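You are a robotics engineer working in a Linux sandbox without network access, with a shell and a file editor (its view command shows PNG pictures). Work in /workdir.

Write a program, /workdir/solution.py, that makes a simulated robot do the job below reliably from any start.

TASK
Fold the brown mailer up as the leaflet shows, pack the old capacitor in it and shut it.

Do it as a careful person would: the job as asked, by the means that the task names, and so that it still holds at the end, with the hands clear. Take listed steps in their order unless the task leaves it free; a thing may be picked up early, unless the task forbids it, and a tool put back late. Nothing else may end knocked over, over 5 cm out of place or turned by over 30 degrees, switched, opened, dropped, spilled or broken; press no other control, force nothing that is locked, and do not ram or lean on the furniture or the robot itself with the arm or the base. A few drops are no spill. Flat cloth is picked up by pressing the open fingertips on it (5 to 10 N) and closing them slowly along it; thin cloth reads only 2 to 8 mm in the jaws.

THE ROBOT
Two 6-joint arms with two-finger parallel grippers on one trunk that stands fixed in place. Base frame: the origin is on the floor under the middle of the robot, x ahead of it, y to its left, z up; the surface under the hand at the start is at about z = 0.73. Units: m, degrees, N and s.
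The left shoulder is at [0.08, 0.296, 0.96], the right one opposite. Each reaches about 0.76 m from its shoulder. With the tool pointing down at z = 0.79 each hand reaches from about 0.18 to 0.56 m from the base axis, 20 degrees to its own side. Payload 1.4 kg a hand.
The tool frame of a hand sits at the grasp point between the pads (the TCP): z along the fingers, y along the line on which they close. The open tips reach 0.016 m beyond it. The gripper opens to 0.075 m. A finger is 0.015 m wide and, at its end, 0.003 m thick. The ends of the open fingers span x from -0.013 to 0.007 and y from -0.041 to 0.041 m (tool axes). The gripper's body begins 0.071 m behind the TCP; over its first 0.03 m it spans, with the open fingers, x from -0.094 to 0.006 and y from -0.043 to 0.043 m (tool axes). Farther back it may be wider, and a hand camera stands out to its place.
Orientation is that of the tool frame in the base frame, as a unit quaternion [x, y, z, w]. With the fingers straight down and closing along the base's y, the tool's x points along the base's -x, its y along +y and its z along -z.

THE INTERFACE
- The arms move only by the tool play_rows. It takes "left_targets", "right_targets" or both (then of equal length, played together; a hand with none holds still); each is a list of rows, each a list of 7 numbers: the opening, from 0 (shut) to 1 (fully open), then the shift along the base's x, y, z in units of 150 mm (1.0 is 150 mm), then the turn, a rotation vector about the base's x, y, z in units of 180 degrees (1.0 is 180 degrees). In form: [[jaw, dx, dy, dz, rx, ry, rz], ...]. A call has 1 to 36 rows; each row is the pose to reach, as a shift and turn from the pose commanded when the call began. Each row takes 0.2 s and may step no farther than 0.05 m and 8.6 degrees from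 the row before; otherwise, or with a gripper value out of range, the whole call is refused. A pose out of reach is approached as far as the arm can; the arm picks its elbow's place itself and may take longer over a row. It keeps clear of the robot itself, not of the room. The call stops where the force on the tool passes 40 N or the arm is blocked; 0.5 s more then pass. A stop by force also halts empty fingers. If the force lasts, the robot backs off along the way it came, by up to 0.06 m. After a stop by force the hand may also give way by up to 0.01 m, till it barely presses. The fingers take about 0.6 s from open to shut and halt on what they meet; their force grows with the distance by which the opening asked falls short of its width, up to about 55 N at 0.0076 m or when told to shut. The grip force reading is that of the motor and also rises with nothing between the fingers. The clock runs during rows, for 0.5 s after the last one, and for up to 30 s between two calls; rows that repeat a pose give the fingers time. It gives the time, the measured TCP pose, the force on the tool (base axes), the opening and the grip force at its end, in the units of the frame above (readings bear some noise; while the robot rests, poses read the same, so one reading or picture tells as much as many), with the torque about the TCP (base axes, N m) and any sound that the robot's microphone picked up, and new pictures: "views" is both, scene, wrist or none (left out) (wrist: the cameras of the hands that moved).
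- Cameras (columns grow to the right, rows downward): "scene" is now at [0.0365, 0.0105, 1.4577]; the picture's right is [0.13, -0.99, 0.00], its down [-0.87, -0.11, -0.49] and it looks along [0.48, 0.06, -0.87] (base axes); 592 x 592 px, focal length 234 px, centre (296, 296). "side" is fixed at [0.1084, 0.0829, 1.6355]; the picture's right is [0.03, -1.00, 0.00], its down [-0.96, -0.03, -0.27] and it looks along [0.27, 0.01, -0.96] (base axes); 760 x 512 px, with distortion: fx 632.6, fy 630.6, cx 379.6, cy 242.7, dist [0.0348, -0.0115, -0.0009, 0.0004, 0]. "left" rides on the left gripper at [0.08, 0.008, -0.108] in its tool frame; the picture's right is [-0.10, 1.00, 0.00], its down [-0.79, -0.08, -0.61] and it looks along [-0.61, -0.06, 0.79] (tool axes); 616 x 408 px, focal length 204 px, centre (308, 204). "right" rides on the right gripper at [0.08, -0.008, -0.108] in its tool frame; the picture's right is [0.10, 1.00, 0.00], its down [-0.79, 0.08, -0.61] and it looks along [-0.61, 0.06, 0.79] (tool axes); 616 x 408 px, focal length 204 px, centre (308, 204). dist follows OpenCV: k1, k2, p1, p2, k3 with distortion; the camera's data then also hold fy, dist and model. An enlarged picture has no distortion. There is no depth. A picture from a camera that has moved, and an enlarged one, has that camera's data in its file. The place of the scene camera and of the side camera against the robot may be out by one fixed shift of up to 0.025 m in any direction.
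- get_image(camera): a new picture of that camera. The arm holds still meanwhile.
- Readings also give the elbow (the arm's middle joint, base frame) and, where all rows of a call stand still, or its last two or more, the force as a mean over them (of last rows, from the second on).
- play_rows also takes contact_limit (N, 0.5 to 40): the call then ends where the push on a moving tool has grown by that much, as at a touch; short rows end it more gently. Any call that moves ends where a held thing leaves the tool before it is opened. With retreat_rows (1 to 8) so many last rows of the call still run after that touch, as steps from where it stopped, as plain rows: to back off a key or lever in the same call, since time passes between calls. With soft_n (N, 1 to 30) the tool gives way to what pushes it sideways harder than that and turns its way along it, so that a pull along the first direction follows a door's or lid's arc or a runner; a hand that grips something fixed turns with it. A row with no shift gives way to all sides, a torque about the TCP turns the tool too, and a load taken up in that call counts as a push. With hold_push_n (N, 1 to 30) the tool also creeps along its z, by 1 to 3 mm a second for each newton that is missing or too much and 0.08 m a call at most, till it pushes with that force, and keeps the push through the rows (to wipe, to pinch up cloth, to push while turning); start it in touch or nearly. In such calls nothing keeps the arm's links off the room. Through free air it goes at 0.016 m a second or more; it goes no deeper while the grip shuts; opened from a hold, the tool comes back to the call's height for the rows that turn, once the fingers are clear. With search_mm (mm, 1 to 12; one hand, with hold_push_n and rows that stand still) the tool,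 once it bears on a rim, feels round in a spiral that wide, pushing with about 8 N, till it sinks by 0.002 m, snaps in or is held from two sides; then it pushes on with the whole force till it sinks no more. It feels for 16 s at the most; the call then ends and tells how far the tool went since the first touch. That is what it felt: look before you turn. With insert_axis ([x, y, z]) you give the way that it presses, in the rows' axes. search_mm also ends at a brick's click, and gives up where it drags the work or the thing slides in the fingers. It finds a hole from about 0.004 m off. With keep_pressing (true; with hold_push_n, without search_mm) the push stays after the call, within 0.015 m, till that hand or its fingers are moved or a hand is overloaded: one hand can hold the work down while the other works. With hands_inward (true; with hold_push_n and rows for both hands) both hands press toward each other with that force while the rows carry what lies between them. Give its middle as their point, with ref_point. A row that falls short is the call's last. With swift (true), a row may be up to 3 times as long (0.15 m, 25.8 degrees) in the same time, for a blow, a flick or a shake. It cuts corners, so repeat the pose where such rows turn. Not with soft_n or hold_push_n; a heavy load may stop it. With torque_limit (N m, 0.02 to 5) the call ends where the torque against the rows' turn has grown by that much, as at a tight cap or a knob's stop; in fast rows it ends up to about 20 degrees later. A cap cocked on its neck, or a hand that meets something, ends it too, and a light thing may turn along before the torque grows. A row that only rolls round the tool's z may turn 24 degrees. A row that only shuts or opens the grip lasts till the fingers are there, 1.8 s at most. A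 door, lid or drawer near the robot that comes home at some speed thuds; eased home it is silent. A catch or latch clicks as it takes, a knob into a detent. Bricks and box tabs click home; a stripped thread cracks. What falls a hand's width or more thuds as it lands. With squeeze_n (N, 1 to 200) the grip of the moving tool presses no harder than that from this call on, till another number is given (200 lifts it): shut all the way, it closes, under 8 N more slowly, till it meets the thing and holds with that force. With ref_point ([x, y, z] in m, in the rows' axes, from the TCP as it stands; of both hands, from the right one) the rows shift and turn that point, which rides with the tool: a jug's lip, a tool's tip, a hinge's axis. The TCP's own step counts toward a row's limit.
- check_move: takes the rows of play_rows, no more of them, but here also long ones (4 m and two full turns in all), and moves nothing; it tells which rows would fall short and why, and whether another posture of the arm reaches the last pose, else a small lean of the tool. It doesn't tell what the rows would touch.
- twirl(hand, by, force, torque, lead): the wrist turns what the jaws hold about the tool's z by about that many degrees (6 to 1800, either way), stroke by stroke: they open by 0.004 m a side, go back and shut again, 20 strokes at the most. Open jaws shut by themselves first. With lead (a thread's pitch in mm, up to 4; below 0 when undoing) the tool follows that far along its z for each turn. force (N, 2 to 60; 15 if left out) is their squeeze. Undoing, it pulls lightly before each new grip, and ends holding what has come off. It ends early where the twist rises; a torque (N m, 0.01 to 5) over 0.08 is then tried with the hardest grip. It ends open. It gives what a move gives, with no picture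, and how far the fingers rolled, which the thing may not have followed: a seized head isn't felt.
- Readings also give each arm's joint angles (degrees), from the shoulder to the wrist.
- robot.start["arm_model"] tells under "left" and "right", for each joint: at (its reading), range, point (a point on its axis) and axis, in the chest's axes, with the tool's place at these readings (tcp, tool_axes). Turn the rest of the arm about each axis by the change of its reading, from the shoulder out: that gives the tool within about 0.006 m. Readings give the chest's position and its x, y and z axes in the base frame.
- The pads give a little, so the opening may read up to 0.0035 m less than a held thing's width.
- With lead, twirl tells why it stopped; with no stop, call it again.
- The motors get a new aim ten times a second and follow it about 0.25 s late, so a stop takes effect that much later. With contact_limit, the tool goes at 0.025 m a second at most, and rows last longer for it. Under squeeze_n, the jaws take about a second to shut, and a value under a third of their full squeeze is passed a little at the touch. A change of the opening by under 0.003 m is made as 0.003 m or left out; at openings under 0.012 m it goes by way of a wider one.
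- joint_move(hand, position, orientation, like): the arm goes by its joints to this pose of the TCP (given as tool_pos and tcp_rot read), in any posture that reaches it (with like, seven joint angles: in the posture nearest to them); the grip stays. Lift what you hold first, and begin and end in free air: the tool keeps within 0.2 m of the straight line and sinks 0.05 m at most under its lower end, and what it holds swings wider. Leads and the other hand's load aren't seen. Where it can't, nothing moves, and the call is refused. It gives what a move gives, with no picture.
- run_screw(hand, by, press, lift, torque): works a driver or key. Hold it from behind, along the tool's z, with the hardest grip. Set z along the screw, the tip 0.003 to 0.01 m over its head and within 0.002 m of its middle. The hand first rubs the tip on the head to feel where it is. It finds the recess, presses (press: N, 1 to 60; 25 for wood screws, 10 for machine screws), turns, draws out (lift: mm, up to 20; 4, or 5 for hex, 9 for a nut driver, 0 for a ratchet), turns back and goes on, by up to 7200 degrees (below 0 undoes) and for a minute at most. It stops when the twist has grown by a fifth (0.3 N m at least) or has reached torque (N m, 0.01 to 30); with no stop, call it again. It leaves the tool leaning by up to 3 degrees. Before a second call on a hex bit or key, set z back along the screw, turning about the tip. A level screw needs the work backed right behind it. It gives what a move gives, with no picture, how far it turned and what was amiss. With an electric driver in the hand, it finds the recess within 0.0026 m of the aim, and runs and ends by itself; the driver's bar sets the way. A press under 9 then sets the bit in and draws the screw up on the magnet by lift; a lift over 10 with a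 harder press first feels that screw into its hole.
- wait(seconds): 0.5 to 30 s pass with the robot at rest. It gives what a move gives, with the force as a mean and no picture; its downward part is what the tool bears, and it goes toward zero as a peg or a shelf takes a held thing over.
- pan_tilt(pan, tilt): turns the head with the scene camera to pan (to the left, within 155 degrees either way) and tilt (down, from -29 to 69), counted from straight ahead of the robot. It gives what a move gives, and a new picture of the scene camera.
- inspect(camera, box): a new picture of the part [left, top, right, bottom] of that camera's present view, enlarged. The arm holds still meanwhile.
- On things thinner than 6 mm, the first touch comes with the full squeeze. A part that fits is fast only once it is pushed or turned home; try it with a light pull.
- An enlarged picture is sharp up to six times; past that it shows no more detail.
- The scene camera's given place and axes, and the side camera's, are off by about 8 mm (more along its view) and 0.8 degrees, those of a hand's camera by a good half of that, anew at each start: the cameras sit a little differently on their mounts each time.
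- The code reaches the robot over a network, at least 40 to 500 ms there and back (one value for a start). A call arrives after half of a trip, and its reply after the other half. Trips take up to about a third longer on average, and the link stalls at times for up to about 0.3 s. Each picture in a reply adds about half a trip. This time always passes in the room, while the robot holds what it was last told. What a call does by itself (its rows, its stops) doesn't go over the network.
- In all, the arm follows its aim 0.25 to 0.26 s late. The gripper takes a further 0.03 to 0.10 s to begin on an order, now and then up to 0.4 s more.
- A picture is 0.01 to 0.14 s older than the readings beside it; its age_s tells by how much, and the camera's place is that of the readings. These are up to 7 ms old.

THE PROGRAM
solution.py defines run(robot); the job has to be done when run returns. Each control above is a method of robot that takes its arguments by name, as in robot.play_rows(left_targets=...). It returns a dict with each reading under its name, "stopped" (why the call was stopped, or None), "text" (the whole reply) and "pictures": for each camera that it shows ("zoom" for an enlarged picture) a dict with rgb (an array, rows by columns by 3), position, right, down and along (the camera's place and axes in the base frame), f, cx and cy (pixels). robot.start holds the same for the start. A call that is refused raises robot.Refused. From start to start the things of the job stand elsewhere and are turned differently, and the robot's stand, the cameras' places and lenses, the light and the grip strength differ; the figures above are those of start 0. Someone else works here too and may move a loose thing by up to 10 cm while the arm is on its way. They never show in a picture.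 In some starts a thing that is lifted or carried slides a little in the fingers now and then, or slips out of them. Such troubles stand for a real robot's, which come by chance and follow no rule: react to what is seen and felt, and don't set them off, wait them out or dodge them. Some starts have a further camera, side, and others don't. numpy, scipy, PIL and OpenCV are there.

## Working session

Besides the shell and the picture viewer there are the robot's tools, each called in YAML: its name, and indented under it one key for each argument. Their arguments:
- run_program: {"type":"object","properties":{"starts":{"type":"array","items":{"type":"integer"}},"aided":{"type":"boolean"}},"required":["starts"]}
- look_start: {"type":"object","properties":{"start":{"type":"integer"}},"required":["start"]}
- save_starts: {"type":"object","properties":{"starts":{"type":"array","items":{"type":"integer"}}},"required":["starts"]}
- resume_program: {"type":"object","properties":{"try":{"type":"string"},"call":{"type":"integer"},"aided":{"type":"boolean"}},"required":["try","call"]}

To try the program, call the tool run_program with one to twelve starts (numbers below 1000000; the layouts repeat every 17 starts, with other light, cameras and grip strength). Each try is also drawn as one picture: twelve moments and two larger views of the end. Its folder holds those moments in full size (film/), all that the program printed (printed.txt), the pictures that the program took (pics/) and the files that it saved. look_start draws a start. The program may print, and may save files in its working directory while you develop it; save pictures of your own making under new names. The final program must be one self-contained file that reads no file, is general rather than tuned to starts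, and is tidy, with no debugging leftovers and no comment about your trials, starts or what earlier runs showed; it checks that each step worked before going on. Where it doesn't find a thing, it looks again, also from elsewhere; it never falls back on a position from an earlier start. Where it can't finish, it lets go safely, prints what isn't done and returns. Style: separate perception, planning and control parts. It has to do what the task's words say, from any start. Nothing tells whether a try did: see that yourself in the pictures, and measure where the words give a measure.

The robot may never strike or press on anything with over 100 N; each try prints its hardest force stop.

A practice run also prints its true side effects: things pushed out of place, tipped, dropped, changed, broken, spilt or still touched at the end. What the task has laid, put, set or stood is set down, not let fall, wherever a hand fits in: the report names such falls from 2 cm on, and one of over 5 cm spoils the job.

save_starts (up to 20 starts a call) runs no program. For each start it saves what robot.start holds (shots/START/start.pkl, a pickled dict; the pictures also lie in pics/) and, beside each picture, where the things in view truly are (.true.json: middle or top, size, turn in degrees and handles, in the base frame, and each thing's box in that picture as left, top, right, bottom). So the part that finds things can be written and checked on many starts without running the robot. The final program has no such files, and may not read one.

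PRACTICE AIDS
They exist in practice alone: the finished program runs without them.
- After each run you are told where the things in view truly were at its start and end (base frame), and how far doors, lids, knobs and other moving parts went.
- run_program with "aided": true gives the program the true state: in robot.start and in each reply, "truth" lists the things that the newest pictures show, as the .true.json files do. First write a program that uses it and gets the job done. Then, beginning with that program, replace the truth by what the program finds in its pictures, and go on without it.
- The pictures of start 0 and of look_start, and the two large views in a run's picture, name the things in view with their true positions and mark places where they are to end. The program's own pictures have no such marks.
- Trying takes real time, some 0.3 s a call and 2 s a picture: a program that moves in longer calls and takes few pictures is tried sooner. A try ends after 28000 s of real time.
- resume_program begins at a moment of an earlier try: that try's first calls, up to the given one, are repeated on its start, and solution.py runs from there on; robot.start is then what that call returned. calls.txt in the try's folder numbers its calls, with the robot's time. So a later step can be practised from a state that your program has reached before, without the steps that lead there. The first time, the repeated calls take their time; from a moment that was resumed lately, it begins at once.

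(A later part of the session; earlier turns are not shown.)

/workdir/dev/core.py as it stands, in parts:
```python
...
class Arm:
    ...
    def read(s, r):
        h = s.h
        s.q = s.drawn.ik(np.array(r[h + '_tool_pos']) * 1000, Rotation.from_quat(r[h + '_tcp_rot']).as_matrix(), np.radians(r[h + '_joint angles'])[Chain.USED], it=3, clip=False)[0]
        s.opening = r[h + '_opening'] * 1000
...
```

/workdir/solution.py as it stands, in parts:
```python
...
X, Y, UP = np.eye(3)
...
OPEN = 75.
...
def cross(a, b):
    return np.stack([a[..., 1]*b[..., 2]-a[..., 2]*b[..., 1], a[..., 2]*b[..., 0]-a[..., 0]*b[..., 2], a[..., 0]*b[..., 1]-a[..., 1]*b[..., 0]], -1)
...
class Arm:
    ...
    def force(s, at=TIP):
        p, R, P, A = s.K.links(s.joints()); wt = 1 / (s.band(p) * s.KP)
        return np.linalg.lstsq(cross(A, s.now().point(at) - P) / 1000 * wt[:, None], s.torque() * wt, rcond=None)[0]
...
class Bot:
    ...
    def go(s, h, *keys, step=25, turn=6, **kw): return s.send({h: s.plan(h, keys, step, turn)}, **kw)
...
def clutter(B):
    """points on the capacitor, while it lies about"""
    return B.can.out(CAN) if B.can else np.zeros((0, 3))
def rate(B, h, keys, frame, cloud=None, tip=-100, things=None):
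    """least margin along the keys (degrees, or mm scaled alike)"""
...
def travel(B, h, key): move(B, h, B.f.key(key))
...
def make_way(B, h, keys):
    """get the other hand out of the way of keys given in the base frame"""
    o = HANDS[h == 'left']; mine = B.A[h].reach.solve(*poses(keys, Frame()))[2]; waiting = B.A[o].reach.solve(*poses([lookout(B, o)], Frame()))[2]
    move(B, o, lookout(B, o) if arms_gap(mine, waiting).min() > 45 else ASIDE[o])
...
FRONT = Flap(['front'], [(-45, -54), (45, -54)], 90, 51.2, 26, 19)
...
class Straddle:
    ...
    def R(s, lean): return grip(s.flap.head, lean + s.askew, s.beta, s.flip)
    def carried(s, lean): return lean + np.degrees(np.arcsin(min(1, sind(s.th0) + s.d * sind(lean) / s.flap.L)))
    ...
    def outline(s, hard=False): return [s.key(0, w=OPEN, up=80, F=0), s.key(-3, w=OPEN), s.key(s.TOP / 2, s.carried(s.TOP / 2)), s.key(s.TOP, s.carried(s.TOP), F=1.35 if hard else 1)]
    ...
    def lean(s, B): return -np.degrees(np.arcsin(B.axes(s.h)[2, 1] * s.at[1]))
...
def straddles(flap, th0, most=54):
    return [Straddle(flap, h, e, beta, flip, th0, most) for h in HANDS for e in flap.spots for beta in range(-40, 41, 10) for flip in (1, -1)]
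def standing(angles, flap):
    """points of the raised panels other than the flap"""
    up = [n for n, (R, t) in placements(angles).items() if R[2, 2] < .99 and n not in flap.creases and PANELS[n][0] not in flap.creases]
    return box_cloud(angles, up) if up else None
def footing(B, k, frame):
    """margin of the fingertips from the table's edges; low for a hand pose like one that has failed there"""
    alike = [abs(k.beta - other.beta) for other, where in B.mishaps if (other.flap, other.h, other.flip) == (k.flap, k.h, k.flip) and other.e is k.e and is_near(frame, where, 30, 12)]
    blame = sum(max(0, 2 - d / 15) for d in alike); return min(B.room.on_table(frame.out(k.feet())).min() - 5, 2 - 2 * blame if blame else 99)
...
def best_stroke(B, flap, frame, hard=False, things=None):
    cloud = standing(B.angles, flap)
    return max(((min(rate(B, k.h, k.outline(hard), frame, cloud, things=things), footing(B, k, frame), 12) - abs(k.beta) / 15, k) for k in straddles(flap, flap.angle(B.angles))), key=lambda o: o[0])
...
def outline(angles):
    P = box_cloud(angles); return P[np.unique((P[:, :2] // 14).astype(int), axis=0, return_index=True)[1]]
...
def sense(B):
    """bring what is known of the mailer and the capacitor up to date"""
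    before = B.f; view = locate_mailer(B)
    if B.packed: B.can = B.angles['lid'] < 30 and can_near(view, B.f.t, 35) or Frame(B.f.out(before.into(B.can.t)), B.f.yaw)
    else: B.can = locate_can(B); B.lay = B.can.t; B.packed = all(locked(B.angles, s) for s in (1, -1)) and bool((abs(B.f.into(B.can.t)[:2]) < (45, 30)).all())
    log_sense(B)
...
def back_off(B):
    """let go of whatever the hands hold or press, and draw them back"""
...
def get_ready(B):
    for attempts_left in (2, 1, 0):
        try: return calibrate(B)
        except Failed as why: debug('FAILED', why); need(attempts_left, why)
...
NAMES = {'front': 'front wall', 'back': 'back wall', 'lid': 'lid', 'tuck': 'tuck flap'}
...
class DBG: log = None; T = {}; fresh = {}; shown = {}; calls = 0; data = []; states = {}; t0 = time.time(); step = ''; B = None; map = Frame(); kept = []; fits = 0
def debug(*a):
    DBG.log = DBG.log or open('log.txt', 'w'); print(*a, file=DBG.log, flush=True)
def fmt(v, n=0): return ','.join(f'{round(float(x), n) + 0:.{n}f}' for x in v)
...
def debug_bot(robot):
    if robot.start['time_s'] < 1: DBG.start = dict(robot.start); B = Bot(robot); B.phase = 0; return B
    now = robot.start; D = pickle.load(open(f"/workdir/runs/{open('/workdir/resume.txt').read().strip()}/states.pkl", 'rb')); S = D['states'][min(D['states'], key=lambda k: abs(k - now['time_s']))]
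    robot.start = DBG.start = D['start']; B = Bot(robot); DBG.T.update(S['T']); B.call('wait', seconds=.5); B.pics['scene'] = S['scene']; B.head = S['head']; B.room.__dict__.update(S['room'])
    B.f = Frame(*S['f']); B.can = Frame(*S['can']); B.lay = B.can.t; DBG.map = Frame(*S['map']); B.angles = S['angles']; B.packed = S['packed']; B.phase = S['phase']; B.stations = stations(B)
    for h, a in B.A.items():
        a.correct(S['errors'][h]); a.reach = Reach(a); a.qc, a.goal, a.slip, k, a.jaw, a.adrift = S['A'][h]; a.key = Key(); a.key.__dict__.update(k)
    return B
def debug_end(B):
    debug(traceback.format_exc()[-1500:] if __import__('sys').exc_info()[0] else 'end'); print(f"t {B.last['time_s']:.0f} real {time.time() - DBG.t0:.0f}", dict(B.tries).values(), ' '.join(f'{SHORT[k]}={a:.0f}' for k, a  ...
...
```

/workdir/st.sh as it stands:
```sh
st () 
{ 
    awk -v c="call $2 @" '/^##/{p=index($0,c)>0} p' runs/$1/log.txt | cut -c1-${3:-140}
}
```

```bash
cd /workdir && for r in 078_start35 078_start50 078_start49 077_start24 077_start22; do echo == $r; awk '/^##/{p=index($0,"wings")>0; n+=p} p&&n<=2' runs/$r/log.txt | grep -v "confirm\|hold p" | cut -c1-150; done; grep -n "def fold_wing" -A16 old/dev077/ops.py | cut -c1-250
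```

```text
== 078_start35
## folding the wings call 550 @1108
  fitted 7->7 
   in p -112,61,97 e 0,-2,-2 F 1,0,-1 w 40 | llw=2 @1125
   push p -32,54,105 e 10,-6,6 F 2,0,0 w 29 | l=0 llw=142 @1131
   clamp p -37,55,103 e 5,-3,4 F -3,0,0 w 15 | llw=163 @1136
   out p -124,66,117 e -1,-1,-1 F -1,0,1 w 70 | llw=88 @1140
   = 417,9 yaw 273.2 can 420,9 94 fw=92 bw=90 tf=30 rfe=90 rbe=90 row=90 rwt=90 riw=90 lfe=90 lbe=90 low=90 lwt=90 liw=90 llw=90 call 569 #27 ag 0.79
## folding the wings call 569 @1153
  fitted 7->7 
   in p 112,59,95 e 0,-2,-4 F -1,0,0 w 40 | rlw=4 @1167
   push p 33,57,109 e -9,-2,9 F -5,2,-2 w 30 | rlw=43 @1173
   (left the tool)
   clamp p 44,58,104 e 2,1,4 F 0,0,-1 w 15 | rlw=21 @1180
   out p 125,59,106 e 2,-5,-12 F 2,-1,3 w 70 | rlw=36 @1183
   = 417,10 yaw 273.4 can 422,8 93 fw=92 bw=90 tf=30 rfe=90 rbe=90 row=89 rwt=90 riw=90 rlw=37 lfe=90 lbe=90 low=90 lwt=90 liw=90 llw=89 call 592 #28 
== 078_start50
## folding the wings call 558 @1084
  fitted 6->6 
   in p -112,61,94 e 0,-2,-5 F 0,0,0 w 40 | l=0 llw=2 @1102
   push p -30,55,105 e 12,-5,5 F 2,1,0 w 29 | llw=141 @1107
   clamp p -34,55,105 e 8,-3,5 F -3,0,0 w 14 | bw=90 llw=165 @1111
   out p -123,65,118 e 0,-1,0 F -2,-1,2 w 70 | llw=88 @1115
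   = 421,7 yaw -87.7 can 426,7 93 fw=89 bw=90 tf=31 rfe=90 rbe=90 row=90 rwt=90 riw=90 lfe=90 lbe=90 low=90 lwt=90 liw=90 llw=88 call 577 #28 ag 0.90 
## folding the wings call 577 @1129
  fitted 7->7 
   in p 112,61,95 e 0,-1,-5 F -1,1,0 w 40 | rlw=1 @1142
   push p 34,55,109 e -8,-4,9 F -5,1,-2 w 29 | rlw=42 @1147
   (left the tool)
   clamp p 45,57,105 e 3,0,6 F -1,1,-2 w 13 | rlw=19 @1154
   out p 123,63,118 e 0,-2,-1 F 1,0,1 w 70 | rlw=34 @1158
   = 422,7 yaw -87.5 can 427,7 92 fw=89 bw=89 tf=31 rfe=90 rbe=90 row=90 rwt=90 riw=90 rlw=35 lfe=90 lbe=90 low=90 lwt=90 liw=90 llw=88 call 600 #29 a
== 078_start49
## folding the wings call 662 @1185
  fitted 6->6 
   in p -113,62,97 e -1,-2,-2 F 2,2,-1 w 40 | llw=1 @1200
   push p -31,55,105 e 11,-6,6 F 3,1,0 w 29 | tf=50 llw=141 @1206
   clamp p -37,56,104 e 5,-3,4 F -2,0,0 w 14 | llw=164 @1210
   out p -123,68,117 e 0,1,-1 F -2,-1,2 w 71 | llw=87 @1214
   = 404,3 yaw -86.5 can 409,3 93 fw=89 bw=90 tf=49 rfe=90 rbe=90 row=90 rwt=90 riw=90 lfe=90 lbe=90 low=90 lwt=90 liw=90 llw=87 call 681 #30 ag 0.83
## folding the wings call 681 @1224
  fitted 7->7 
   in p 111,59,97 e -1,-2,-3 F -1,0,0 w 40 | l=1 @1240
   push p 30,55,103 e -12,-4,4 F -2,0,0 w 30 | bw=90 rlw=140 @1246
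   clamp p 33,55,104 e -9,-2,4 F 4,-1,0 w 14 | rlw=165 @1249
   out p 125,65,118 e 2,0,-1 F 0,0,1 w 69 | rlw=87 @1253
   = 405,3 yaw -86.5 can 409,3 93 fw=89 bw=90 tf=48 rfe=90 rbe=90 row=90 rwt=90 riw=90 rlw=87 lfe=90 lbe=90 low=89 lwt=90 liw=90 llw=86 call 700 #31 a
== 077_start24
## folding the wings call 439 @844
  fitted 7->7 
   in p -113,63,95 e -2,-1,-4 F 2,1,0 w 40 |  @863
   push p -37,71,105 e 5,9,6 F 3,-2,1 w 28 | bw=92 l=14 llw=21 box 13,-5,1 y2 t0 @868
   clamp p -40,63,104 e 2,3,5 F -1,-2,0 w 14 | l=7 box 13,-5,1 y2 t0 @872
   out p -122,66,118 e 1,-1,0 F -2,-1,1 w 70 | l=3 box 12,-8,1 y5 t0 @876
   = 404,-6 yaw -87.2 can 406,-5,733 -87 fw=90 bw=88 tf=22 rfe=90 rbe=90 row=90 rwt=92 riw=87 lfe=90 lbe=90 low=90 lwt=81 liw=98 llw=20 call 458
## folding the wings call 458 @888
  fitted 4->5 [[0, 0, 8], [16, 8, 16], [16, 0, 0], [0, 0, 0]]
   in p -111,52,97 e -1,-2,-3 F 3,2,-1 w 40 |  @903
   push p -35,72,107 e 7,10,8 F 3,-2,0 w 30 | l=18 @908
   clamp p -38,64,104 e 4,4,4 F 0,0,0 w 14 | l=11 @912
   out p -128,67,114 e -3,0,-2 F 0,0,1 w 70 | l=6 @916
   = 403,-6 yaw -86.9 can 405,-5,733 -86 fw=90 bw=88 tf=17 rfe=90 rbe=90 row=90 rwt=92 riw=87 lfe=90 lbe=90 low=90 lwt=81 liw=98 llw=21 call 476
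== 077_start22
## folding the wings call 470 @932
  fitted 7->7 
   in p -110,59,94 e 0,-1,-5 F 0,-3,0 w 40 | bw=90 l=1 llw=3 @944
   push p -33,55,102 e 9,-3,2 F 2,-2,-1 w 30 | llw=140 @949
   clamp p -36,54,103 e 6,-2,3 F -3,-1,0 w 14 | llw=165 @954
   out p -122,65,118 e 0,1,0 F -2,-1,1 w 70 | l=-1 llw=92 @958
   = 457,-3 yaw -95.3 can 452,14,733 81 fw=90 bw=89 tf=44 rfe=90 rbe=89 row=89 rwt=89 riw=90 lfe=90 lbe=89 low=89 lwt=89 liw=90 llw=92 call 491
## folding the wings call 491 @969
  fitted 2->6 [[-8, 0, 12], [8, 0, 4], [24, -4, -4], [0, 0, 0]]
   reply: time_s: 980.8
left_tool_pos: [0.4364, 0.0233, 0.7767]
left_tcp_rot: [0.591, 0.728, -0.058, 0.343]
left_wrist_force: [2.2, -0.9, 13.2]
left_ft_torque: [-0.07, -0.13, -0.07]
left_opening: 0.0
left_grasp_force: 38.3
left_joint angles: [36.9, 35.3, 0.0, 117.7, -13.1, 82.3, -38.4]
left_elbow: [0.1981, 0.1961, 1.1749]
right_tool_pos: [0.575, -0.1164, 0.9646]
right_tcp_rot: [0.605, 0.766, 0.207, -0.064]

FAILED a hand fell short of its aim
   = 457,-3 yaw -95.5 can 453,12,733 81 fw=90 bw=90 tf=44 rfe=90 rbe=89 row=89 rwt=89 riw=90 lfe=90 lbe=89 low=89 lwt=89 liw=90 llw=92 call 503
56:def fold_wing(A, s, T):
57-    """one finger passes behind the lid, the other swings the wing round; then the jaws crease it against the lid"""
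58-    P = Push(HAND[s], holder(T['hold'], 35, 17, s), A); K = np.array(T['knots'], float); a = A['wing', s]
59-    def at(stage, wing, x, depth, w, force=(0, 0), finger=1, back=0.):
60-        state = {('wing', s): wing, 'lid': A['lid'] + 1.6 * force[1]}; Q, t = placements({**A, **state})['lid']
61-        yaw, lean, twist = [np.interp(wing, K[:, 0], K[:, i]) for i in (1, 2, 3)]; yaw /= 2; R = Rx(twist) @ Rz(s * yaw) @ aim(90 + 90 * s, s * lean, 0)
62-        key = Key(t + Q @ vec(s * x, 152, depth) - back * R[:, 2], R, w, Q @ vec(-s * force[0], 0, force[1]), (6, -finger * np.sign(R[1, 1]), 16), ZERO); P.add(stage, key, state)
63-    def arc(stage, t, force=0., gap=0., **kw):
64-        r = 29 - 4 * t / 90; at(stage, t, 81.7 + r * cosd(t) + (1.5 + gap) * sind(t), r * sind(t) - (1.5 + gap) * cosd(t) - 3, 40, (force * sind(t), force * cosd(t)), **kw)
65-    arc('in', a, gap=12, back=50); arc('in', a, gap=12); arc('in', a, gap=2)
66-    for t in steps(a, 90, 15): arc('push', t, (4 + t / 90) * min(1, .4 + (t - a) / 40))
67-    for wing, x, w in ((110, 72, 38), (128, 60, 35), (140, 48, 32), (142, 42, 30)): at('push', wing, x, -4, w, (5, 0), -1)
68-    for w in (22, 14, 14, 14): at('clamp', 160, 42, -2, w, (0, 0), -1)
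69-    for wing, w in ((155, 22), (145, 29), (135, 35), (122, 41), (105, 46), (90, 50), (88, 58), (88, 70)): at('out', wing, 42, -3 - (w > 55) * 6, w, (0, 0), -1)
70-    at('out', 88, 80, -10, 70, (0, 0), -1); at('out', 88, 100, -10, 70, (0, 0), -1, 30)
71-    return P
72-def nudge(A, wall, s=1):
```

```bash
cd /workdir && cat > tmp/strokes.py <<'E'
import sys,re,glob
for f in sorted(sum([glob.glob(f'/workdir/runs/{r}_start*/log.txt') for r in sys.argv[1:]],[])):
    L=open(f).read().split('\n');n=0
    for i,l in enumerate(L):
        m=re.match(r'stroke (.*?) (-?\d+)->(\d+) (\w+) \[(.*?)\] (-?\d+) (-?\d+)',l)
        if m and int(m[2])<15 and n<5:
            o=f"{f.split('/')[-2][1:3]}{f.split('/')[-2][9:]} {m[1][:5]:5} {m[4][0]} b{m[6]:>3} f{m[7]:>2}";ok=0
            for k in L[i+1:i+9]:
                q=re.match(r'\s+(land|shut|10|26|top)[^:]*: w (\S+) gf (\S+) lean (\S+) d (\S+)/(\S+) z (\S+)',k)
                if q:
                    if q[1]=='land': o+=f" L{q[4]}"
                    elif q[1]=='shut': o+=f" S w{q[2]} g{float(q[3]):.0f} l{q[4]} d{float(q[5]):.0f} z{q[7]}"
                    elif q[1]=='10': o+=f" | w{float(q[2]):.0f} g{float(q[3]):.0f} l{float(q[4]):.0f}"
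                    elif q[1]=='top': a=re.findall(r'(?:fw|tf|[rl]iw)=(\d+)',k);o+=' '+(a[0] if a else 'SLIP');ok=a and int(a[0])>45
            n+=1
            if not ok or 'front' in o: print(o)
E
python3 tmp/strokes.py 077 078
```

```text
7720 front l b 10 f-1 L-2.0 S w69.4 g16 l-1.6 d18 z6.2 | w48 g0 l8 SLIP
7720 front l b 10 f-1 L-1.9 S w68.2 g16 l-1.6 d17 z6.5 | w50 g0 l9 SLIP
7720 front l b 10 f-1 L-1.9 S w67.2 g16 l-1.6 d15 z6.4 | w66 g17 l10 51
7721 front l b 30 f-1 L-1.8 S w68.0 g17 l-1.4 d16 z3.1 | w47 g0 l9 SLIP
7721 front l b 30 f-1 L-1.7 S w67.6 g17 l-1.0 d16 z1.0 | w50 g0 l10 SLIP
7721 front l b 30 f-1 L-2.0 S w67.6 g17 l-1.4 d17 z4.0 | w50 g0 l9 SLIP
7721 front l b 30 f-1 L-1.9 S w68.0 g17 l-1.4 d17 z4.7 | w67 g15 l10 55
7721 ('top l b-20 f 1 L-2.7 S w65.0 g11 l-1.3 d10 z1.7 | w64 g7 l11 SLIP
7722 front r b 20 f-1 L-1.4 S w67.2 g15 l-1.0 d12 z6.8 | w66 g14 l12 57
7723 ('top l b 20 f-1 L-3.5 S w59.5 g14 l-2.2 d8 z2.7 | w59 g9 l10 SLIP
7723 front r b 20 f-1 L-1.9 S w65.8 g15 l-1.5 d12 z8.1 | w65 g16 l10 SLIP
7723 front r b 20 f-1 L-1.8 S w65.9 g16 l-1.2 d12 z8.4 | w65 g16 l11 55
7724 ('top l b-10 f 1 L-3.8 S w58.1 g10 l-2.0 d4 z5.6 | w56 g12 l11 40
7724 front l b 30 f 1 L-1.7 S w66.9 g16 l-1.6 d15 z5.8 | w66 g15 l12 56
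7725 front l b 30 f 1 L-2.5 S w67.5 g16 l-1.9 d16 z3.7 | w66 g16 l11 57
7725 tuck  r b  0 f 1 L-2.2 S w70.5 g16 l-1.9 d24 z5.2 | w69 g17 l9 23
7726 ('top r b 30 f-1
7726 ('top r b 30 f-1
7726 ('top r b 30 f-1
7726 ('top r b 30 f-1
7726 ('top r b 30 f-1
7727 front r b 20 f-1 L-1.2 S w66.2 g16 l-0.2 d12 z7.0 | w65 g15 l12 54
7728 front r b 20 f-1 L-1.2 S w66.6 g17 l-0.8 d10 z4.1 | w66 g14 l11 56
7730 front l b 40 f-1 L-2.1 S w68.0 g17 l-0.8 d16 z2.6 | w67 g17 l12 54
7730 ('top r b-20 f 1 L-2.5 S w67.0 g11 l-2.3 d17 z2.9 | w65 g13 l10 44
7732 front r b 20 f-1 L-1.8 S w67.5 g16 l-1.6 d13 z6.6 | w67 g16 l11 58
7734 front r b 20 f-1 L-1.2 S w67.0 g16 l-0.7 d10 z5.6 | w65 g14 l12 56
7835 front r b 20 f-1 L-0.9 S w66.4 g16 l-0.2 d8 z2.7 | w66 g16 l12 55
7836 front l b  0 f-1 L-2.2 S w66.6 g15 l-2.0 d16 z4.4 | w66 g16 l9 15
7836 front l b  0 f-1 L-2.1 S w66.9 g16 l-2.1 d17 z4.4 | w65 g17 l10 71
7838 front l b 30 f-1 L-1.7 S w67.5 g17 l-1.4 d15 z1.8 | w50 g0 l10 SLIP
7838 front l b 30 f-1 L-2.1 S w68.3 g16 l-1.3 d16 z3.3 | w47 g0 l9 SLIP
7838 front l b 20 f-1 L-1.7 S w67.2 g17 l-1.4 d16 z3.9 | w54 g0 l10 SLIP
7838 front l b 20 f-1 L-1.7 S w67.5 g17 l-1.4 d15 z3.7 | w47 g0 l9 SLIP
7838 front l b 20 f-1 L-1.9 S w68.3 g15 l-1.5 d16 z3.4 | w51 g0 l9 SLIP
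7841 ('top l b-10 f 1 L-3.9 S w58.1 g6 l-2.1 d4 z5.1 | w56 g12 l10 39
7841 front r b 10 f-1 L-1.6 S w66.8 g15 l-0.9 d10 z6.2 | w66 g16 l11 57
7844 front r b 20 f-1 L-1.2 S w68.7 g16 l-0.6 d12 z6.0 | w68 g16 l12 58
7848 front l b-30 f 1 L-1.6 S w66.8 g15 l-1.0 d13 z1.2 | w66 g15 l12 16
7848 front l b-30 f 1 L-1.7 S w66.8 g16 l-1.4 d15 z2.2 | w64 g14 l11 67
7848 ('top l b  0 f-1 L-2.5 S w66.1 g11 l-2.1 d13 z1.8 | w66 g16 l10 9
7848 tuck  r b-20 f 1
7849 front r b 20 f-1 L-1.9 S w67.5 g17 l-1.3 d15 z7.2 | w67 g15 l11 56
7849 tuck  r b-30 f 1 L-1.4 S w69.4 g16 l-0.8 d20 z5.3 | w68 g16 l11 SLIP
7850 front r b-30 f 1 L-1.8 S w69.1 g15 l-1.5 d18 z8.8 | w68 g16 l9 56
7851 front r b 20 f-1 L-1.1 S w67.9 g16 l-0.3 d10 z6.3 | w66 g16 l12 56
7854 front l b 10 f-1 L-2.0 S w67.1 g17 l-1.8 d16 z6.6 | w66 g15 l10 50
7854 tuck  r b-30 f 1 L-1.2 S w69.5 g16 l-0.8 d23 z5.4 | w66 g14 l11 SLIP
7856 front r b 20 f-1 L-1.3 S w69.4 g15 l-0.4 d12 z7.3 | w68 g15 l11 58
7863 front r b 20 f-1 L-1.6 S w65.9 g15 l-0.9 d11 z7.7 | w65 g16 l11 56
```

```bash
cd /workdir && . st.sh; st 078_start38 83 150;  st 078_start38 98 150; st 078_start38 233 150; st 078_start36 82 150; st 078_start49 154; st 078_start49 221; cat runs/078_start48/log.txt | sed -n 1,200p | grep -v "^    " | head -40 | cut -c1-170
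```

```text
## curling a flap call 83 @114
stroke front -2->0 left [-45. -54.] 30 -1 score 2
   confirm 0.75 0.75 0 0
    land: w 74.5 gf 0.0 lean -1.7 d 17.0/19 z 2.1 
    shut: w 67.5 gf 16.8 lean -1.4 d 14.9/19 z 1.8 
    10: w 50.2 gf 0.0 lean 9.7 d 15.7/19 z 4.2 
    26: w 46.7 gf 0.1 lean 25.6 d 12.9/19 z 5.2 
    top 52: w 46.4 gf 0.0 lean 40.9 d 11.0/19 z 8.1 
   = 402,349 yaw -131.2 can 315,-233 150  call 98 #2 ag 0.89
bring [400.  46.] -90 0
## curling a flap call 98 @144
stroke front -2->0 left [-45. -54.] 30 -1 score 2
   confirm 0.78 0.78 0 0
    land: w 74.0 gf 0.0 lean -2.1 d 18.4/19 z 4.0 
    shut: w 68.3 gf 15.8 lean -1.3 d 16.2/19 z 3.3 
    10: w 47.3 gf 0.1 lean 8.8 d 16.2/19 z 4.4 
    26: w 46.4 gf 0.0 lean 25.0 d 13.8/19 z 5.2 
    top 52: w 45.9 gf 0.0 lean 40.3 d 11.7/19 z 8.0 
   = 402,349 yaw -131.1 can 315,-233 150  call 113 #3 ag 0.85
bring [400.  46.] -90 0
## curling a flap call 233 @410
stroke front -2->0 left [-45. -54.] 20 -1 score 3
   confirm 0.78 0.78 0 0
    land: w 74.2 gf 0.0 lean -1.9 d 18.7/19 z 3.8 
    shut: w 68.3 gf 16.6 lean -1.4 d 16.2/19 z 3.4 
    10: w 47.0 gf 0.1 lean 9.3 d 15.4/19 z 3.7 
    26: w 46.2 gf 0.1 lean 25.1 d 12.7/19 z 5.6 
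    top 52: w 45.9 gf 0.1 lean 40.5 d 10.6/19 z 8.7 
   = 396,354 yaw -130.9 can 315,-233 150 riw=3 call 248 #12 ag 0.85
bring [400.  46.] -90 0
## raising the front wall call 154 @255
stroke front 1->140 right [ 45. -54.] 20 -1 score -0
   confirm 0.83 0.83 0 0
    land: w 74.5 gf 0.1 lean -1.9 d 16.3/19 z 9.3 riw=58
    shut: w 67.5 gf 16.7 lean -1.3 d 14.6/19 z 7.2 
    10: w 66.7 gf 15.4 lean 10.8 d 13.5/19 z 7.6 fw=17
    26: w 63.6 gf 8.8 lean 26.7 d 12.6/19 z 9.4 fw=39
    top 55: w 56.9 gf 10.4 lean 41.9 d 9.7/19 z 7.7 fw=56
   = 396,37 yaw -151.4 can 386,-344 1 fw=27 riw=63 lwt=-3 liw=26 call 169 #7 ag 0.84
## curling a flap call 221 @379
stroke tuck -1->0 right [ 25.  209.8] -30 1 score 2
   confirm 0.95 0.95 0 0
    land: w 74.9 gf 0.0 lean -1.4 d 25.4/25 z 6.9 fw=92 rfe=-38 lfe=-38
    shut: w 69.4 gf 15.8 lean -0.8 d 20.4/25 z 5.3 
    10: w 68.3 gf 15.6 lean 11.3 d 19.7/25 z 6.5 tf=19
    26: w 42.1 gf 0.1 lean 26.8 d 19.6/25 z 5.8 tf=9
    top 60: w 41.3 gf 0.0 lean 41.2 d 19.4/25 z 7.1 
   = 398,31 yaw -150.4 can 387,-344 177 fw=91 tf=8 rfe=-38 rwt=-4 riw=64 lfe=-38 lwt=-5 liw=27 call 236 #11 ag 0.83
left 7 views
right 7 views
arms rms 0.75 max 2.0 [ 3.6 14.5 -2.1] [[-0.1, 0.4, 0.2, 3.6, 0.1, 0.7, 12.2, -2.5, -3.7], [-0.1, 0.0, -0.1, 1.7, -0.1, -1.0, 4.7, 0.3, -2.6]]
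gauge -3.4,-1.5,0.0 0.0
room 200 -398 [([355.0, -25.0], -120), ([388.0, 40.0], -151), ([420.0, 0.0], -90)]
   = 372,157 yaw -68.0 can 278,-115 3  call 62 #0 ag 0.92
parking 12
## moving the capacitor aside call 62 @96
park (0, 20, 1) [ 294. -334.] 0
   label 0.91 ('-2.0,2.0,0.0', 0)
   = 372,157 yaw -68.0 can 299,-339 0  call 82 #1 ag 0.89
bring [355. -25.] -120 1
## curling a flap call 82 @124
stroke front -0->0 left [ 45. -54.] -30 1 score 4
   confirm 0.85 0.85 0 0
   = 370,154 yaw -69.0 can 299,-339 0 fw=10 call 98 #2 ag 0.87
bring [355. -25.] -120 0
## curling a flap call 98 @163
stroke front 10->0 left [ 45. -54.] -30 1 score 4
   confirm 0.87 0.87 0 0
   = 370,155 yaw -69.0 can 299,-339 0 fw=32 call 115 #3 ag 0.91
bring [355. -25.] -120 -1
## curling a flap call 115 @204
stroke ('top', -1) 0->0 left [-148.    0.] 0 -1 score 4
   confirm 0.99 0.99 0 0
   = 371,153 yaw -68.8 can 299,-339 0 fw=32 liw=9 call 130 #4 ag 0.92
bring [355. -25.] -120 1
## curling a flap call 130 @235
stroke front 32->0 left [ 45. -54.] -30 1 score 4
   confirm 0.88 0.88 0 0
   = 371,153 yaw -68.8 can 299,-339 0 fw=58 liw=11 call 146 #5 ag 0.91
bring [355. -25.] -120 6
## sliding the mailer call 146 @273
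slide front left [-45. -54.] 0 1 score 10 to [355. -25.] -120
   confirm 0.87 0.87 0 0
   = 366,-17 yaw -118.2 can 299,-339 0 fw=59 riw=4 liw=9 call 161 #6 ag 0.90
## curling a flap call 161 @308
stroke ('top', -1) 8->0 left [-148.    0.] 10 -1 score 10
   confirm 0.91 0.91 0 0
   = 366,-17 yaw -118.1 can 299,-339 0 fw=59 riw=5 liw=31 call 176 #7 ag 0.81
```

```bash
cd /workdir && cat mk.sh; cat > dev/e10.py <<'E'
def trial(B, k, C=19, l0=-3, P=26, side=.4, M=0., leans=(-1, 2, 4, 6), split=False, land=-5, shift=0., tag=''):
    h = k.h; f = k.flap; k.P = P; k.side = side; k.askew = 0.
    B.go(h, *[k.key(land, w=OPEN, up=u, F=0) for u in (12, 6, 2, -2)], k.key(land, w=OPEN, F=.1), k.key(land, w=OPEN, F=.99), step=10)
    L = k.lean(B); k.askew = np.clip(L + 2.3, -2.5, 3)
    def held(l):
        key = k.key(l, k.carried(max(l, 0)), 14); key.bite = key.w - f.L + 3; key.M = M * cross(UP, f.n) * np.clip(l / 6, 0, 1); return key
    B.go(h, *[held(l0)] * 4, squeeze_n=C)
    def st(): return f"w{B.A[h].opening:.1f} g{B.last[h + '_grasp_force']:.0f} l{k.lean(B):.1f} a{DBG.T[NAMES[f.creases[-1]]]['now']:.1f}"
    o = f'L{L:.1f} S {st()} F{fmt(B.f.R.T @ B.A[h].force(k.at))}'
    for ls in ([[l] for l in leans] if split else [leans]):
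        B.go(h, *[held(l) for l in ls]); o += ' | ' + st()
    debug(f'  {tag:14}', o)
    B.go(h, held(0), k.key(0, w=OPEN), k.key(0, w=OPEN, F=0), k.key(0, w=OPEN, up=12, F=0))
def run(robot):
    B = debug_bot(robot); B.tries = Counter(); B.cleared = None
    try:
        get_ready(B); sense(B); cloud = standing(B.angles, FRONT)
        K = sorted(((min(rate(B, k.h, k.outline()[:2] + [k.key(8, k.carried(8))], B.f, cloud, things=clutter(B)), footing(B, k, B.f), 12) - abs(k.beta) / 15, i, k) for i, k in enumerate(straddles(FRONT, 0))), reverse=True)
        best = best_stroke(B, FRONT, B.f, things=clutter(B))[1]; K = [best] + [k for s, _, k in K if s > 1][:7]
        for n, k in enumerate(K):
            debug('grip', k.h, k.e[:2], k.beta, k.flip); make_way(B, k.h, [B.f.key(key) for key in k.outline()]); travel(B, k.h, k.key(-5, w=OPEN, up=80, F=0)); B.go(k.h, k.key(-5, w=OPEN, up=12, F=0))
            V = [{}] if n else [dict(split=True, leans=(-2, -1, 0, 1.5, 3, 4.5, 6)), {}, dict(C=25), dict(l0=-5), dict(side=.1), dict(side=.6), dict(M=450), dict(P=18), dict(leans=(2, 6)), dict(C=14), dict(l0=-6, land=-7, C=25), {}]
            for v in V:
                try: trial(B, k, **v, tag=' '.join(f'{a}={b}' for a, b in v.items())[:14])
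                except Failed as why: debug('FAILED', why); back_off(B); travel(B, k.h, k.key(-5, w=OPEN, up=80, F=0))
            B.go(k.h, k.key(0, w=OPEN, up=80, F=0))
            if n in (0, 4): B.busy = k.h; sense(B)
    except Failed as why: print('Not done:', why)
    finally: debug_end(B)
E
cp solution.py old/sol078.py; mkdir -p old/dev078; cp dev/*.py old/dev078/; ./mk.sh core box see survey plan shape crease slide push can ops calib sense job dbg e10; python3 -c "import solution"
```

```text
#!/bin/bash
cd /workdir; for f in "$@"; do cat dev/$f.py; done > solution.py
```

run_program:
  starts: [38,20,48]
  aided: true

```text
start 38: the program ran to its end; ended at 318 s after 183 calls; force stops 0; side effects: none; picture: runs/079_start38/film.png
truly, at the start (base frame, m): brown mailer middle [0.404, 0.347, 0.731], turned -131.0 degrees; old capacitor middle [0.528, 0.028, 0.746], turned -68.0 degrees; brown mailer inside top [0.407, 0.344, 0.733], turned -131.0 degrees; brown mailer front wall middle [0.344, 0.399, 0.731], turned to 0.0 degrees (shut 90.0, open 0.0); brown mailer right front ear middle [0.27, 0.313, 0.731], turned to -0.0 degrees (shut 90.0, open 0.0); brown mailer left front ear middle [0.42, 0.484, 0.731], turned to -0.0 degrees (shut 90.0, open 0.0); brown mailer right outer wall middle [0.325, 0.258, 0.731], turned to -0.0 degrees (shut 90.0, open 0.0); brown mailer right wall top middle [0.306, 0.236, 0.731], turned to 0.0 degrees (shut 90.0, open 0.0); brown mailer left outer wall middle [0.482, 0.436, 0.731], turned to -0.0 degrees (shut 90.0, open 0.0); brown mailer right inner wall middle [0.287, 0.215, 0.731], turned to 0.0 degrees (shut 90.0, open 0.0); brown mailer back wall middle [0.464, 0.294, 0.731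], turned to -0.0 degrees (shut 90.0, open 0.0); brown mailer left wall top middle [0.501, 0.458, 0.731], turned to 0.0 degrees (shut 90.0, open 0.0); brown mailer right back ear middle [0.388, 0.21, 0.731], turned to 0.0 degrees (shut 90.0, open 0.0); brown mailer left inner wall middle [0.52, 0.479, 0.731], turned to 0.0 degrees (shut 90.0, open 0.0); brown mailer left back ear middle [0.537, 0.381, 0.731], turned to 0.0 degrees (shut 90.0, open 0.0); brown mailer lid middle [0.522, 0.243, 0.731], turned to -0.0 degrees (shut 90.0, open 0.0)
truly, at the end (base frame, m): brown mailer middle [0.403, 0.349, 0.731], turned -131.0 degrees; old capacitor middle [0.528, 0.028, 0.746], turned -68.0 degrees; brown mailer inside top [0.406, 0.347, 0.733], turned -131.0 degrees; brown mailer front wall middle [0.343, 0.401, 0.732], turned to 0.2 degrees (shut 90.0, open 0.0); brown mailer left front ear middle [0.419, 0.486, 0.732], turned to 0.0 degrees (shut 90.0, open 0.0); brown mailer left outer wall middle [0.481, 0.439, 0.732], turned to 0.1 degrees (shut 90.0, open 0.0); brown mailer left wall top middle [0.5, 0.461, 0.732], turned to 0.0 degrees (shut 90.0, open 0.0); brown mailer left inner wall middle [0.519, 0.482, 0.732], turned to 0.0 degrees (shut 90.0, open 0.0); brown mailer right front ear middle [0.27, 0.315, 0.732], turned to 0.1 degrees (shut 90.0, open 0.0); brown mailer back wall middle [0.463, 0.297, 0.732], turned to 0.0 degrees (shut 90.0, open 0.0); brown mailer left back ear middle [0.537, 0.384, 0.732], turned to 0.0 degrees (shut 90.0, open 0.0); brown mailer right outer wall middle [0.325, 0.26, 0.732], turned to 0.2 degrees (shut 90.0, open 0.0); brown mailer right wall top middle [0.306, 0.238, 0.732], turned to -0.0 degrees (shut 90.0, open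 0.0); brown mailer right back ear middle [0.388, 0.213, 0.732], turned to 0.1 degrees (shut 90.0, open 0.0); brown mailer right inner wall middle [0.288, 0.216, 0.732], turned to -0.0 degrees (shut 90.0, open 0.0); brown mailer lid middle [0.522, 0.246, 0.732], turned to -0.0 degrees (shut 90.0, open 0.0)
truly, parts that move: brown mailer front wall turns from 90 (shut) to 0 (open) degrees: 0 at the start, 0 to 11.4 on the way, 0.2 at the end; brown mailer right front ear turns from 90 (shut) to 0 (open) degrees: -0 at the start, -0 to 0.1 on the way, 0.1 at the end; brown mailer left front ear turns from 90 (shut) to 0 (open) degrees: -0 at the start, -0 to -0 on the way, 0 at the end; brown mailer right outer wall turns from 90 (shut) to 0 (open) degrees: -0 at the start, -0 to 0.2 on the way, 0.2 at the end; brown mailer right wall top turns from 90 (shut) to 0 (open) degrees: 0 at the start, 0 to 0 on the way, -0 at the end; brown mailer left outer wall turns from 90 (shut) to 0 (open) degrees: -0 at the start, -0 to 0.1 on the way, 0.1 at the end; brown mailer right inner wall turns from 90 (shut) to 0 (open) degrees: 0 at the start, 0 to 0 on the way, -0 at the end; brown mailer back wall turns from 90 (shut) to 0 (open) degrees: -0 at the start, -0 to -0 on the way, 0 at the end
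t 318 real 325 dict_values([]) fw=-2 bw=-2 l=2 tf=-1 rfe=-0 rbe=-1 row=-2 rwt=0 riw=3 rlw=-0 lfe=-1 lbe=-1 low=-2 lwt=0 liw=2 llw=0

start 20: the program ran to its end; ended at 381 s after 180 calls; force stops 0; side effects: none; picture: runs/079_start20/film.png
truly, at the start (base frame, m): brown mailer middle [0.392, 0.292, 0.731], turned -158.0 degrees; old capacitor middle [0.355, -0.083, 0.746], turned 35.0 degrees; brown mailer inside top [0.393, 0.288, 0.733], turned -158.0 degrees; brown mailer right lid wing middle [0.359, 0.107, 0.731], turned to 0.0 degrees (shut 90.0, open 0.0); brown mailer right back ear middle [0.316, 0.177, 0.731], turned to 0.0 degrees (shut 90.0, open 0.0); brown mailer right inner wall middle [0.229, 0.225, 0.731], turned to -0.0 degrees (shut 90.0, open 0.0); brown mailer right wall top middle [0.255, 0.236, 0.731], turned to -0.0 degrees (shut 90.0, open 0.0); brown mailer right front ear middle [0.257, 0.321, 0.731], turned to -0.0 degrees (shut 90.0, open 0.0); brown mailer lid middle [0.451, 0.146, 0.731], turned to -0.0 degrees (shut 90.0, open 0.0); brown mailer tuck flap middle [0.479, 0.077, 0.731], turned to -0.0 degrees (shut 90.0, open 0.0); brown mailer right outer wall middle [0.282, 0.247, 0.731], turned to -0.0 degrees (shut 90.0, open 0.0); brown mailer back wall middle [0.422, 0.218, 0.731], turned to -0.0 degrees (shut 90.0, open 0.0); brown mailer front wall middle [0.362, 0.365, 0.731], turned to 0.0 degrees (shut 90.0, open 0.0); brown mailer left lid wing middle [0.545, 0.183, 0.731], turned to 0.0 degrees (shut 90.0, open 0.0); brown mailer left front ear middle [0.467, 0.407, 0.731], turned to -0.0 degrees (shut 90.0, open 0.0); brown mailer left outer wall middle [0.502, 0.337, 0.731], turned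 to -0.0 degrees (shut 90.0, open 0.0)
truly, at the end (base frame, m): brown mailer middle [0.394, 0.286, 0.731], turned -158.0 degrees; old capacitor middle [0.355, -0.083, 0.746], turned 35.0 degrees; brown mailer inside top [0.395, 0.282, 0.733], turned -158.0 degrees; brown mailer front wall middle [0.364, 0.359, 0.732], turned to 0.0 degrees (shut 90.0, open 0.0); brown mailer left front ear middle [0.47, 0.401, 0.732], turned to 0.0 degrees (shut 90.0, open 0.0); brown mailer left outer wall middle [0.504, 0.33, 0.732], turned to 0.0 degrees (shut 90.0, open 0.0); brown mailer left wall top middle [0.531, 0.341, 0.732], turned to -0.0 degrees (shut 90.0, open 0.0); brown mailer left inner wall middle [0.557, 0.352, 0.732], turned to -0.0 degrees (shut 90.0, open 0.0); brown mailer right front ear middle [0.26, 0.316, 0.732], turned to 0.0 degrees (shut 90.0, open 0.0); brown mailer back wall middle [0.424, 0.212, 0.732], turned to 0.0 degrees (shut 90.0, open 0.0); brown mailer left back ear middle [0.528, 0.256, 0.732], turned to 0.0 degrees (shut 90.0, open 0.0); brown mailer right outer wall middle [0.284, 0.241, 0.732], turned to 0.2 degrees (shut 90.0, open 0.0); brown mailer right wall top middle [0.257, 0.23, 0.732], turned to -0.0 degrees (shut 90.0, open 0.0); brown mailer right back ear middle [0.318, 0.171, 0.732], turned to 0.1 degrees (shut 90.0, open 0.0); brown mailer right inner wall middle [0.231, 0.22, 0.732], turned to -0.0 degrees (shut 90.0, open 0.0); brown mailer lid middle [0.453, 0.14, 0.732], turned to -0.0 degrees (shut 90.0, open 0.0)
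truly, parts that move: brown mailer right lid wing turns from 90 (shut) to 0 (open) degrees: 0 at the start, 0 to 0 on the way, 0 at the end; brown mailer right back ear turns from 90 (shut) to 0 (open) degrees: 0 at the start, 0 to 0.1 on the way, 0.1 at the end; brown mailer right inner wall turns from 90 (shut) to 0 (open) degrees: -0 at the start, -0 to -0 on the way, -0 at the end; brown mailer right wall top turns from 90 (shut) to 0 (open) degrees: -0 at the start, -0 to -0 on the way, -0 at the end; brown mailer right front ear turns from 90 (shut) to 0 (open) degrees: -0 at the start, -0 to -0 on the way, 0 at the end; brown mailer lid turns from 90 (shut) to 0 (open) degrees: -0 at the start, -0 to -0 on the way, -0 at the end; brown mailer tuck flap turns from 90 (shut) to 0 (open) degrees: -0 at the start, -0 to -0 on the way, 0 at the end; brown mailer right outer wall turns from 90 (shut) to 0 (open) degrees: -0 at the start, -0 to 0.2 on the way, 0.2 at the end
t 381 real 385 dict_values([]) fw=-1 bw=0 l=0 tf=-1 rfe=-1 rbe=0 row=-1 rwt=-0 riw=4 rlw=0 lfe=1 lbe=1 low=0 lwt=-1 liw=0 llw=0

start 48: the program ran to its end; ended at 362 s after 191 calls; force stops 1, the hardest at 40 N; side effects: none; picture: runs/079_start48/film.png
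truly, at the start (base frame, m): brown mailer middle [0.375, 0.158, 0.731], turned -68.0 degrees; old capacitor middle [0.271, -0.112, 0.746], turned -177.0 degrees; brown mailer inside top [0.379, 0.16, 0.733], turned -68.0 degrees; brown mailer left outer wall middle [0.331, 0.269, 0.731], turned to -0.0 degrees (shut 90.0, open 0.0); brown mailer left wall top middle [0.32, 0.295, 0.731], turned to 0.0 degrees (shut 90.0, open 0.0); brown mailer left inner wall middle [0.31, 0.322, 0.731], turned to 0.0 degrees (shut 90.0, open 0.0); brown mailer left back ear middle [0.406, 0.292, 0.731], turned to 0.0 degrees (shut 90.0, open 0.0); brown mailer left front ear middle [0.26, 0.234, 0.731], turned to -0.0 degrees (shut 90.0, open 0.0); brown mailer left lid wing middle [0.485, 0.31, 0.731], turned to 0.0 degrees (shut 90.0, open 0.0); brown mailer back wall middle [0.449, 0.188, 0.731], turned to -0.0 degrees (shut 90.0, open 0.0); brown mailer front wall middle [0.302, 0.129, 0.731], turned to 0.0 degrees (shut 90.0, open 0.0); brown mailer lid middle [0.521, 0.216, 0.731], turned to -0.0 degrees (shut 90.0, open 0.0); brown mailer tuck flap middle [0.59, 0.244, 0.731], turned to -0.0 degrees (shut 90.0, open 0.0); brown mailer right back ear middle [0.49, 0.082, 0.731], turned to 0.0 degrees (shut 90.0, open 0.0); brown mailer right outer wall middle [0.419, 0.048, 0.731], turned to -0.0 degrees (shut 90.0, open 0.0); brown mailer right front ear middle [0.345, 0.024, 0.731], turned to -0.0 degrees (shut 90.0, open 0.0)
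truly, at the end (base frame, m): brown mailer middle [0.384, 0.162, 0.731], turned -68.0 degrees; old capacitor middle [0.271, -0.112, 0.746], turned -177.0 degrees; brown mailer inside top [0.388, 0.164, 0.733], turned -68.0 degrees; brown mailer front wall middle [0.31, 0.133, 0.732], turned to 0.0 degrees (shut 90.0, open 0.0); brown mailer right front ear middle [0.354, 0.028, 0.732], turned to 0.0 degrees (shut 90.0, open 0.0); brown mailer right outer wall middle [0.429, 0.052, 0.732], turned to 0.0 degrees (shut 90.0, open 0.0); brown mailer right wall top middle [0.439, 0.025, 0.732], turned to 0.0 degrees (shut 90.0, open 0.0); brown mailer right inner wall middle [0.45, -0.001, 0.732], turned to -0.0 degrees (shut 90.0, open 0.0); brown mailer left front ear middle [0.269, 0.238, 0.732], turned to 0.0 degrees (shut 90.0, open 0.0); brown mailer back wall middle [0.458, 0.192, 0.732], turned to 0.0 degrees (shut 90.0, open 0.0); brown mailer right back ear middle [0.499, 0.087, 0.732], turned to 0.0 degrees (shut 90.0, open 0.0); brown mailer left outer wall middle [0.339, 0.273, 0.732], turned to 0.1 degrees (shut 90.0, open 0.0); brown mailer left wall top middle [0.329, 0.3, 0.732], turned to -0.0 degrees (shut 90.0, open 0.0); brown mailer left back ear middle [0.414, 0.297, 0.732], turned to 0.1 degrees (shut 90.0, open 0.0); brown mailer left inner wall middle [0.318, 0.326, 0.732], turned to -0.0 degrees (shut 90.0, open 0.0); brown mailer lid middle [0.53, 0.221, 0.732], turned to -0.0 degrees (shut 90.0, open 0.0)
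truly, parts that move: brown mailer left outer wall turns from 90 (shut) to 0 (open) degrees: -0 at the start, -0 to 0.1 on the way, 0.1 at the end; brown mailer left wall top turns from 90 (shut) to 0 (open) degrees: 0 at the start, 0 to 0 on the way, -0 at the end; brown mailer left inner wall turns from 90 (shut) to 0 (open) degrees: 0 at the start, 0 to 0 on the way, -0 at the end; brown mailer left back ear turns from 90 (shut) to 0 (open) degrees: 0 at the start, 0 to 0.1 on the way, 0.1 at the end; brown mailer left front ear turns from 90 (shut) to 0 (open) degrees: -0 at the start, -0 to -0 on the way, 0 at the end; brown mailer left lid wing turns from 90 (shut) to 0 (open) degrees: 0 at the start, 0 to 0 on the way, 0 at the end; brown mailer back wall turns from 90 (shut) to 0 (open) degrees: -0 at the start, -0 to -0 on the way, 0 at the end; brown mailer front wall turns from 90 (shut) to 0 (open) degrees: 0 at the start, 0 to 12 on the way, 0 at the end
t 362 real 357 dict_values([]) fw=-0 bw=-1 l=1 tf=0 rfe=1 rbe=-0 row=-0 rwt=-0 riw=1 rlw=1 lfe=-1 lbe=-1 low=-1 lwt=-0 liw=0 llw=0
```

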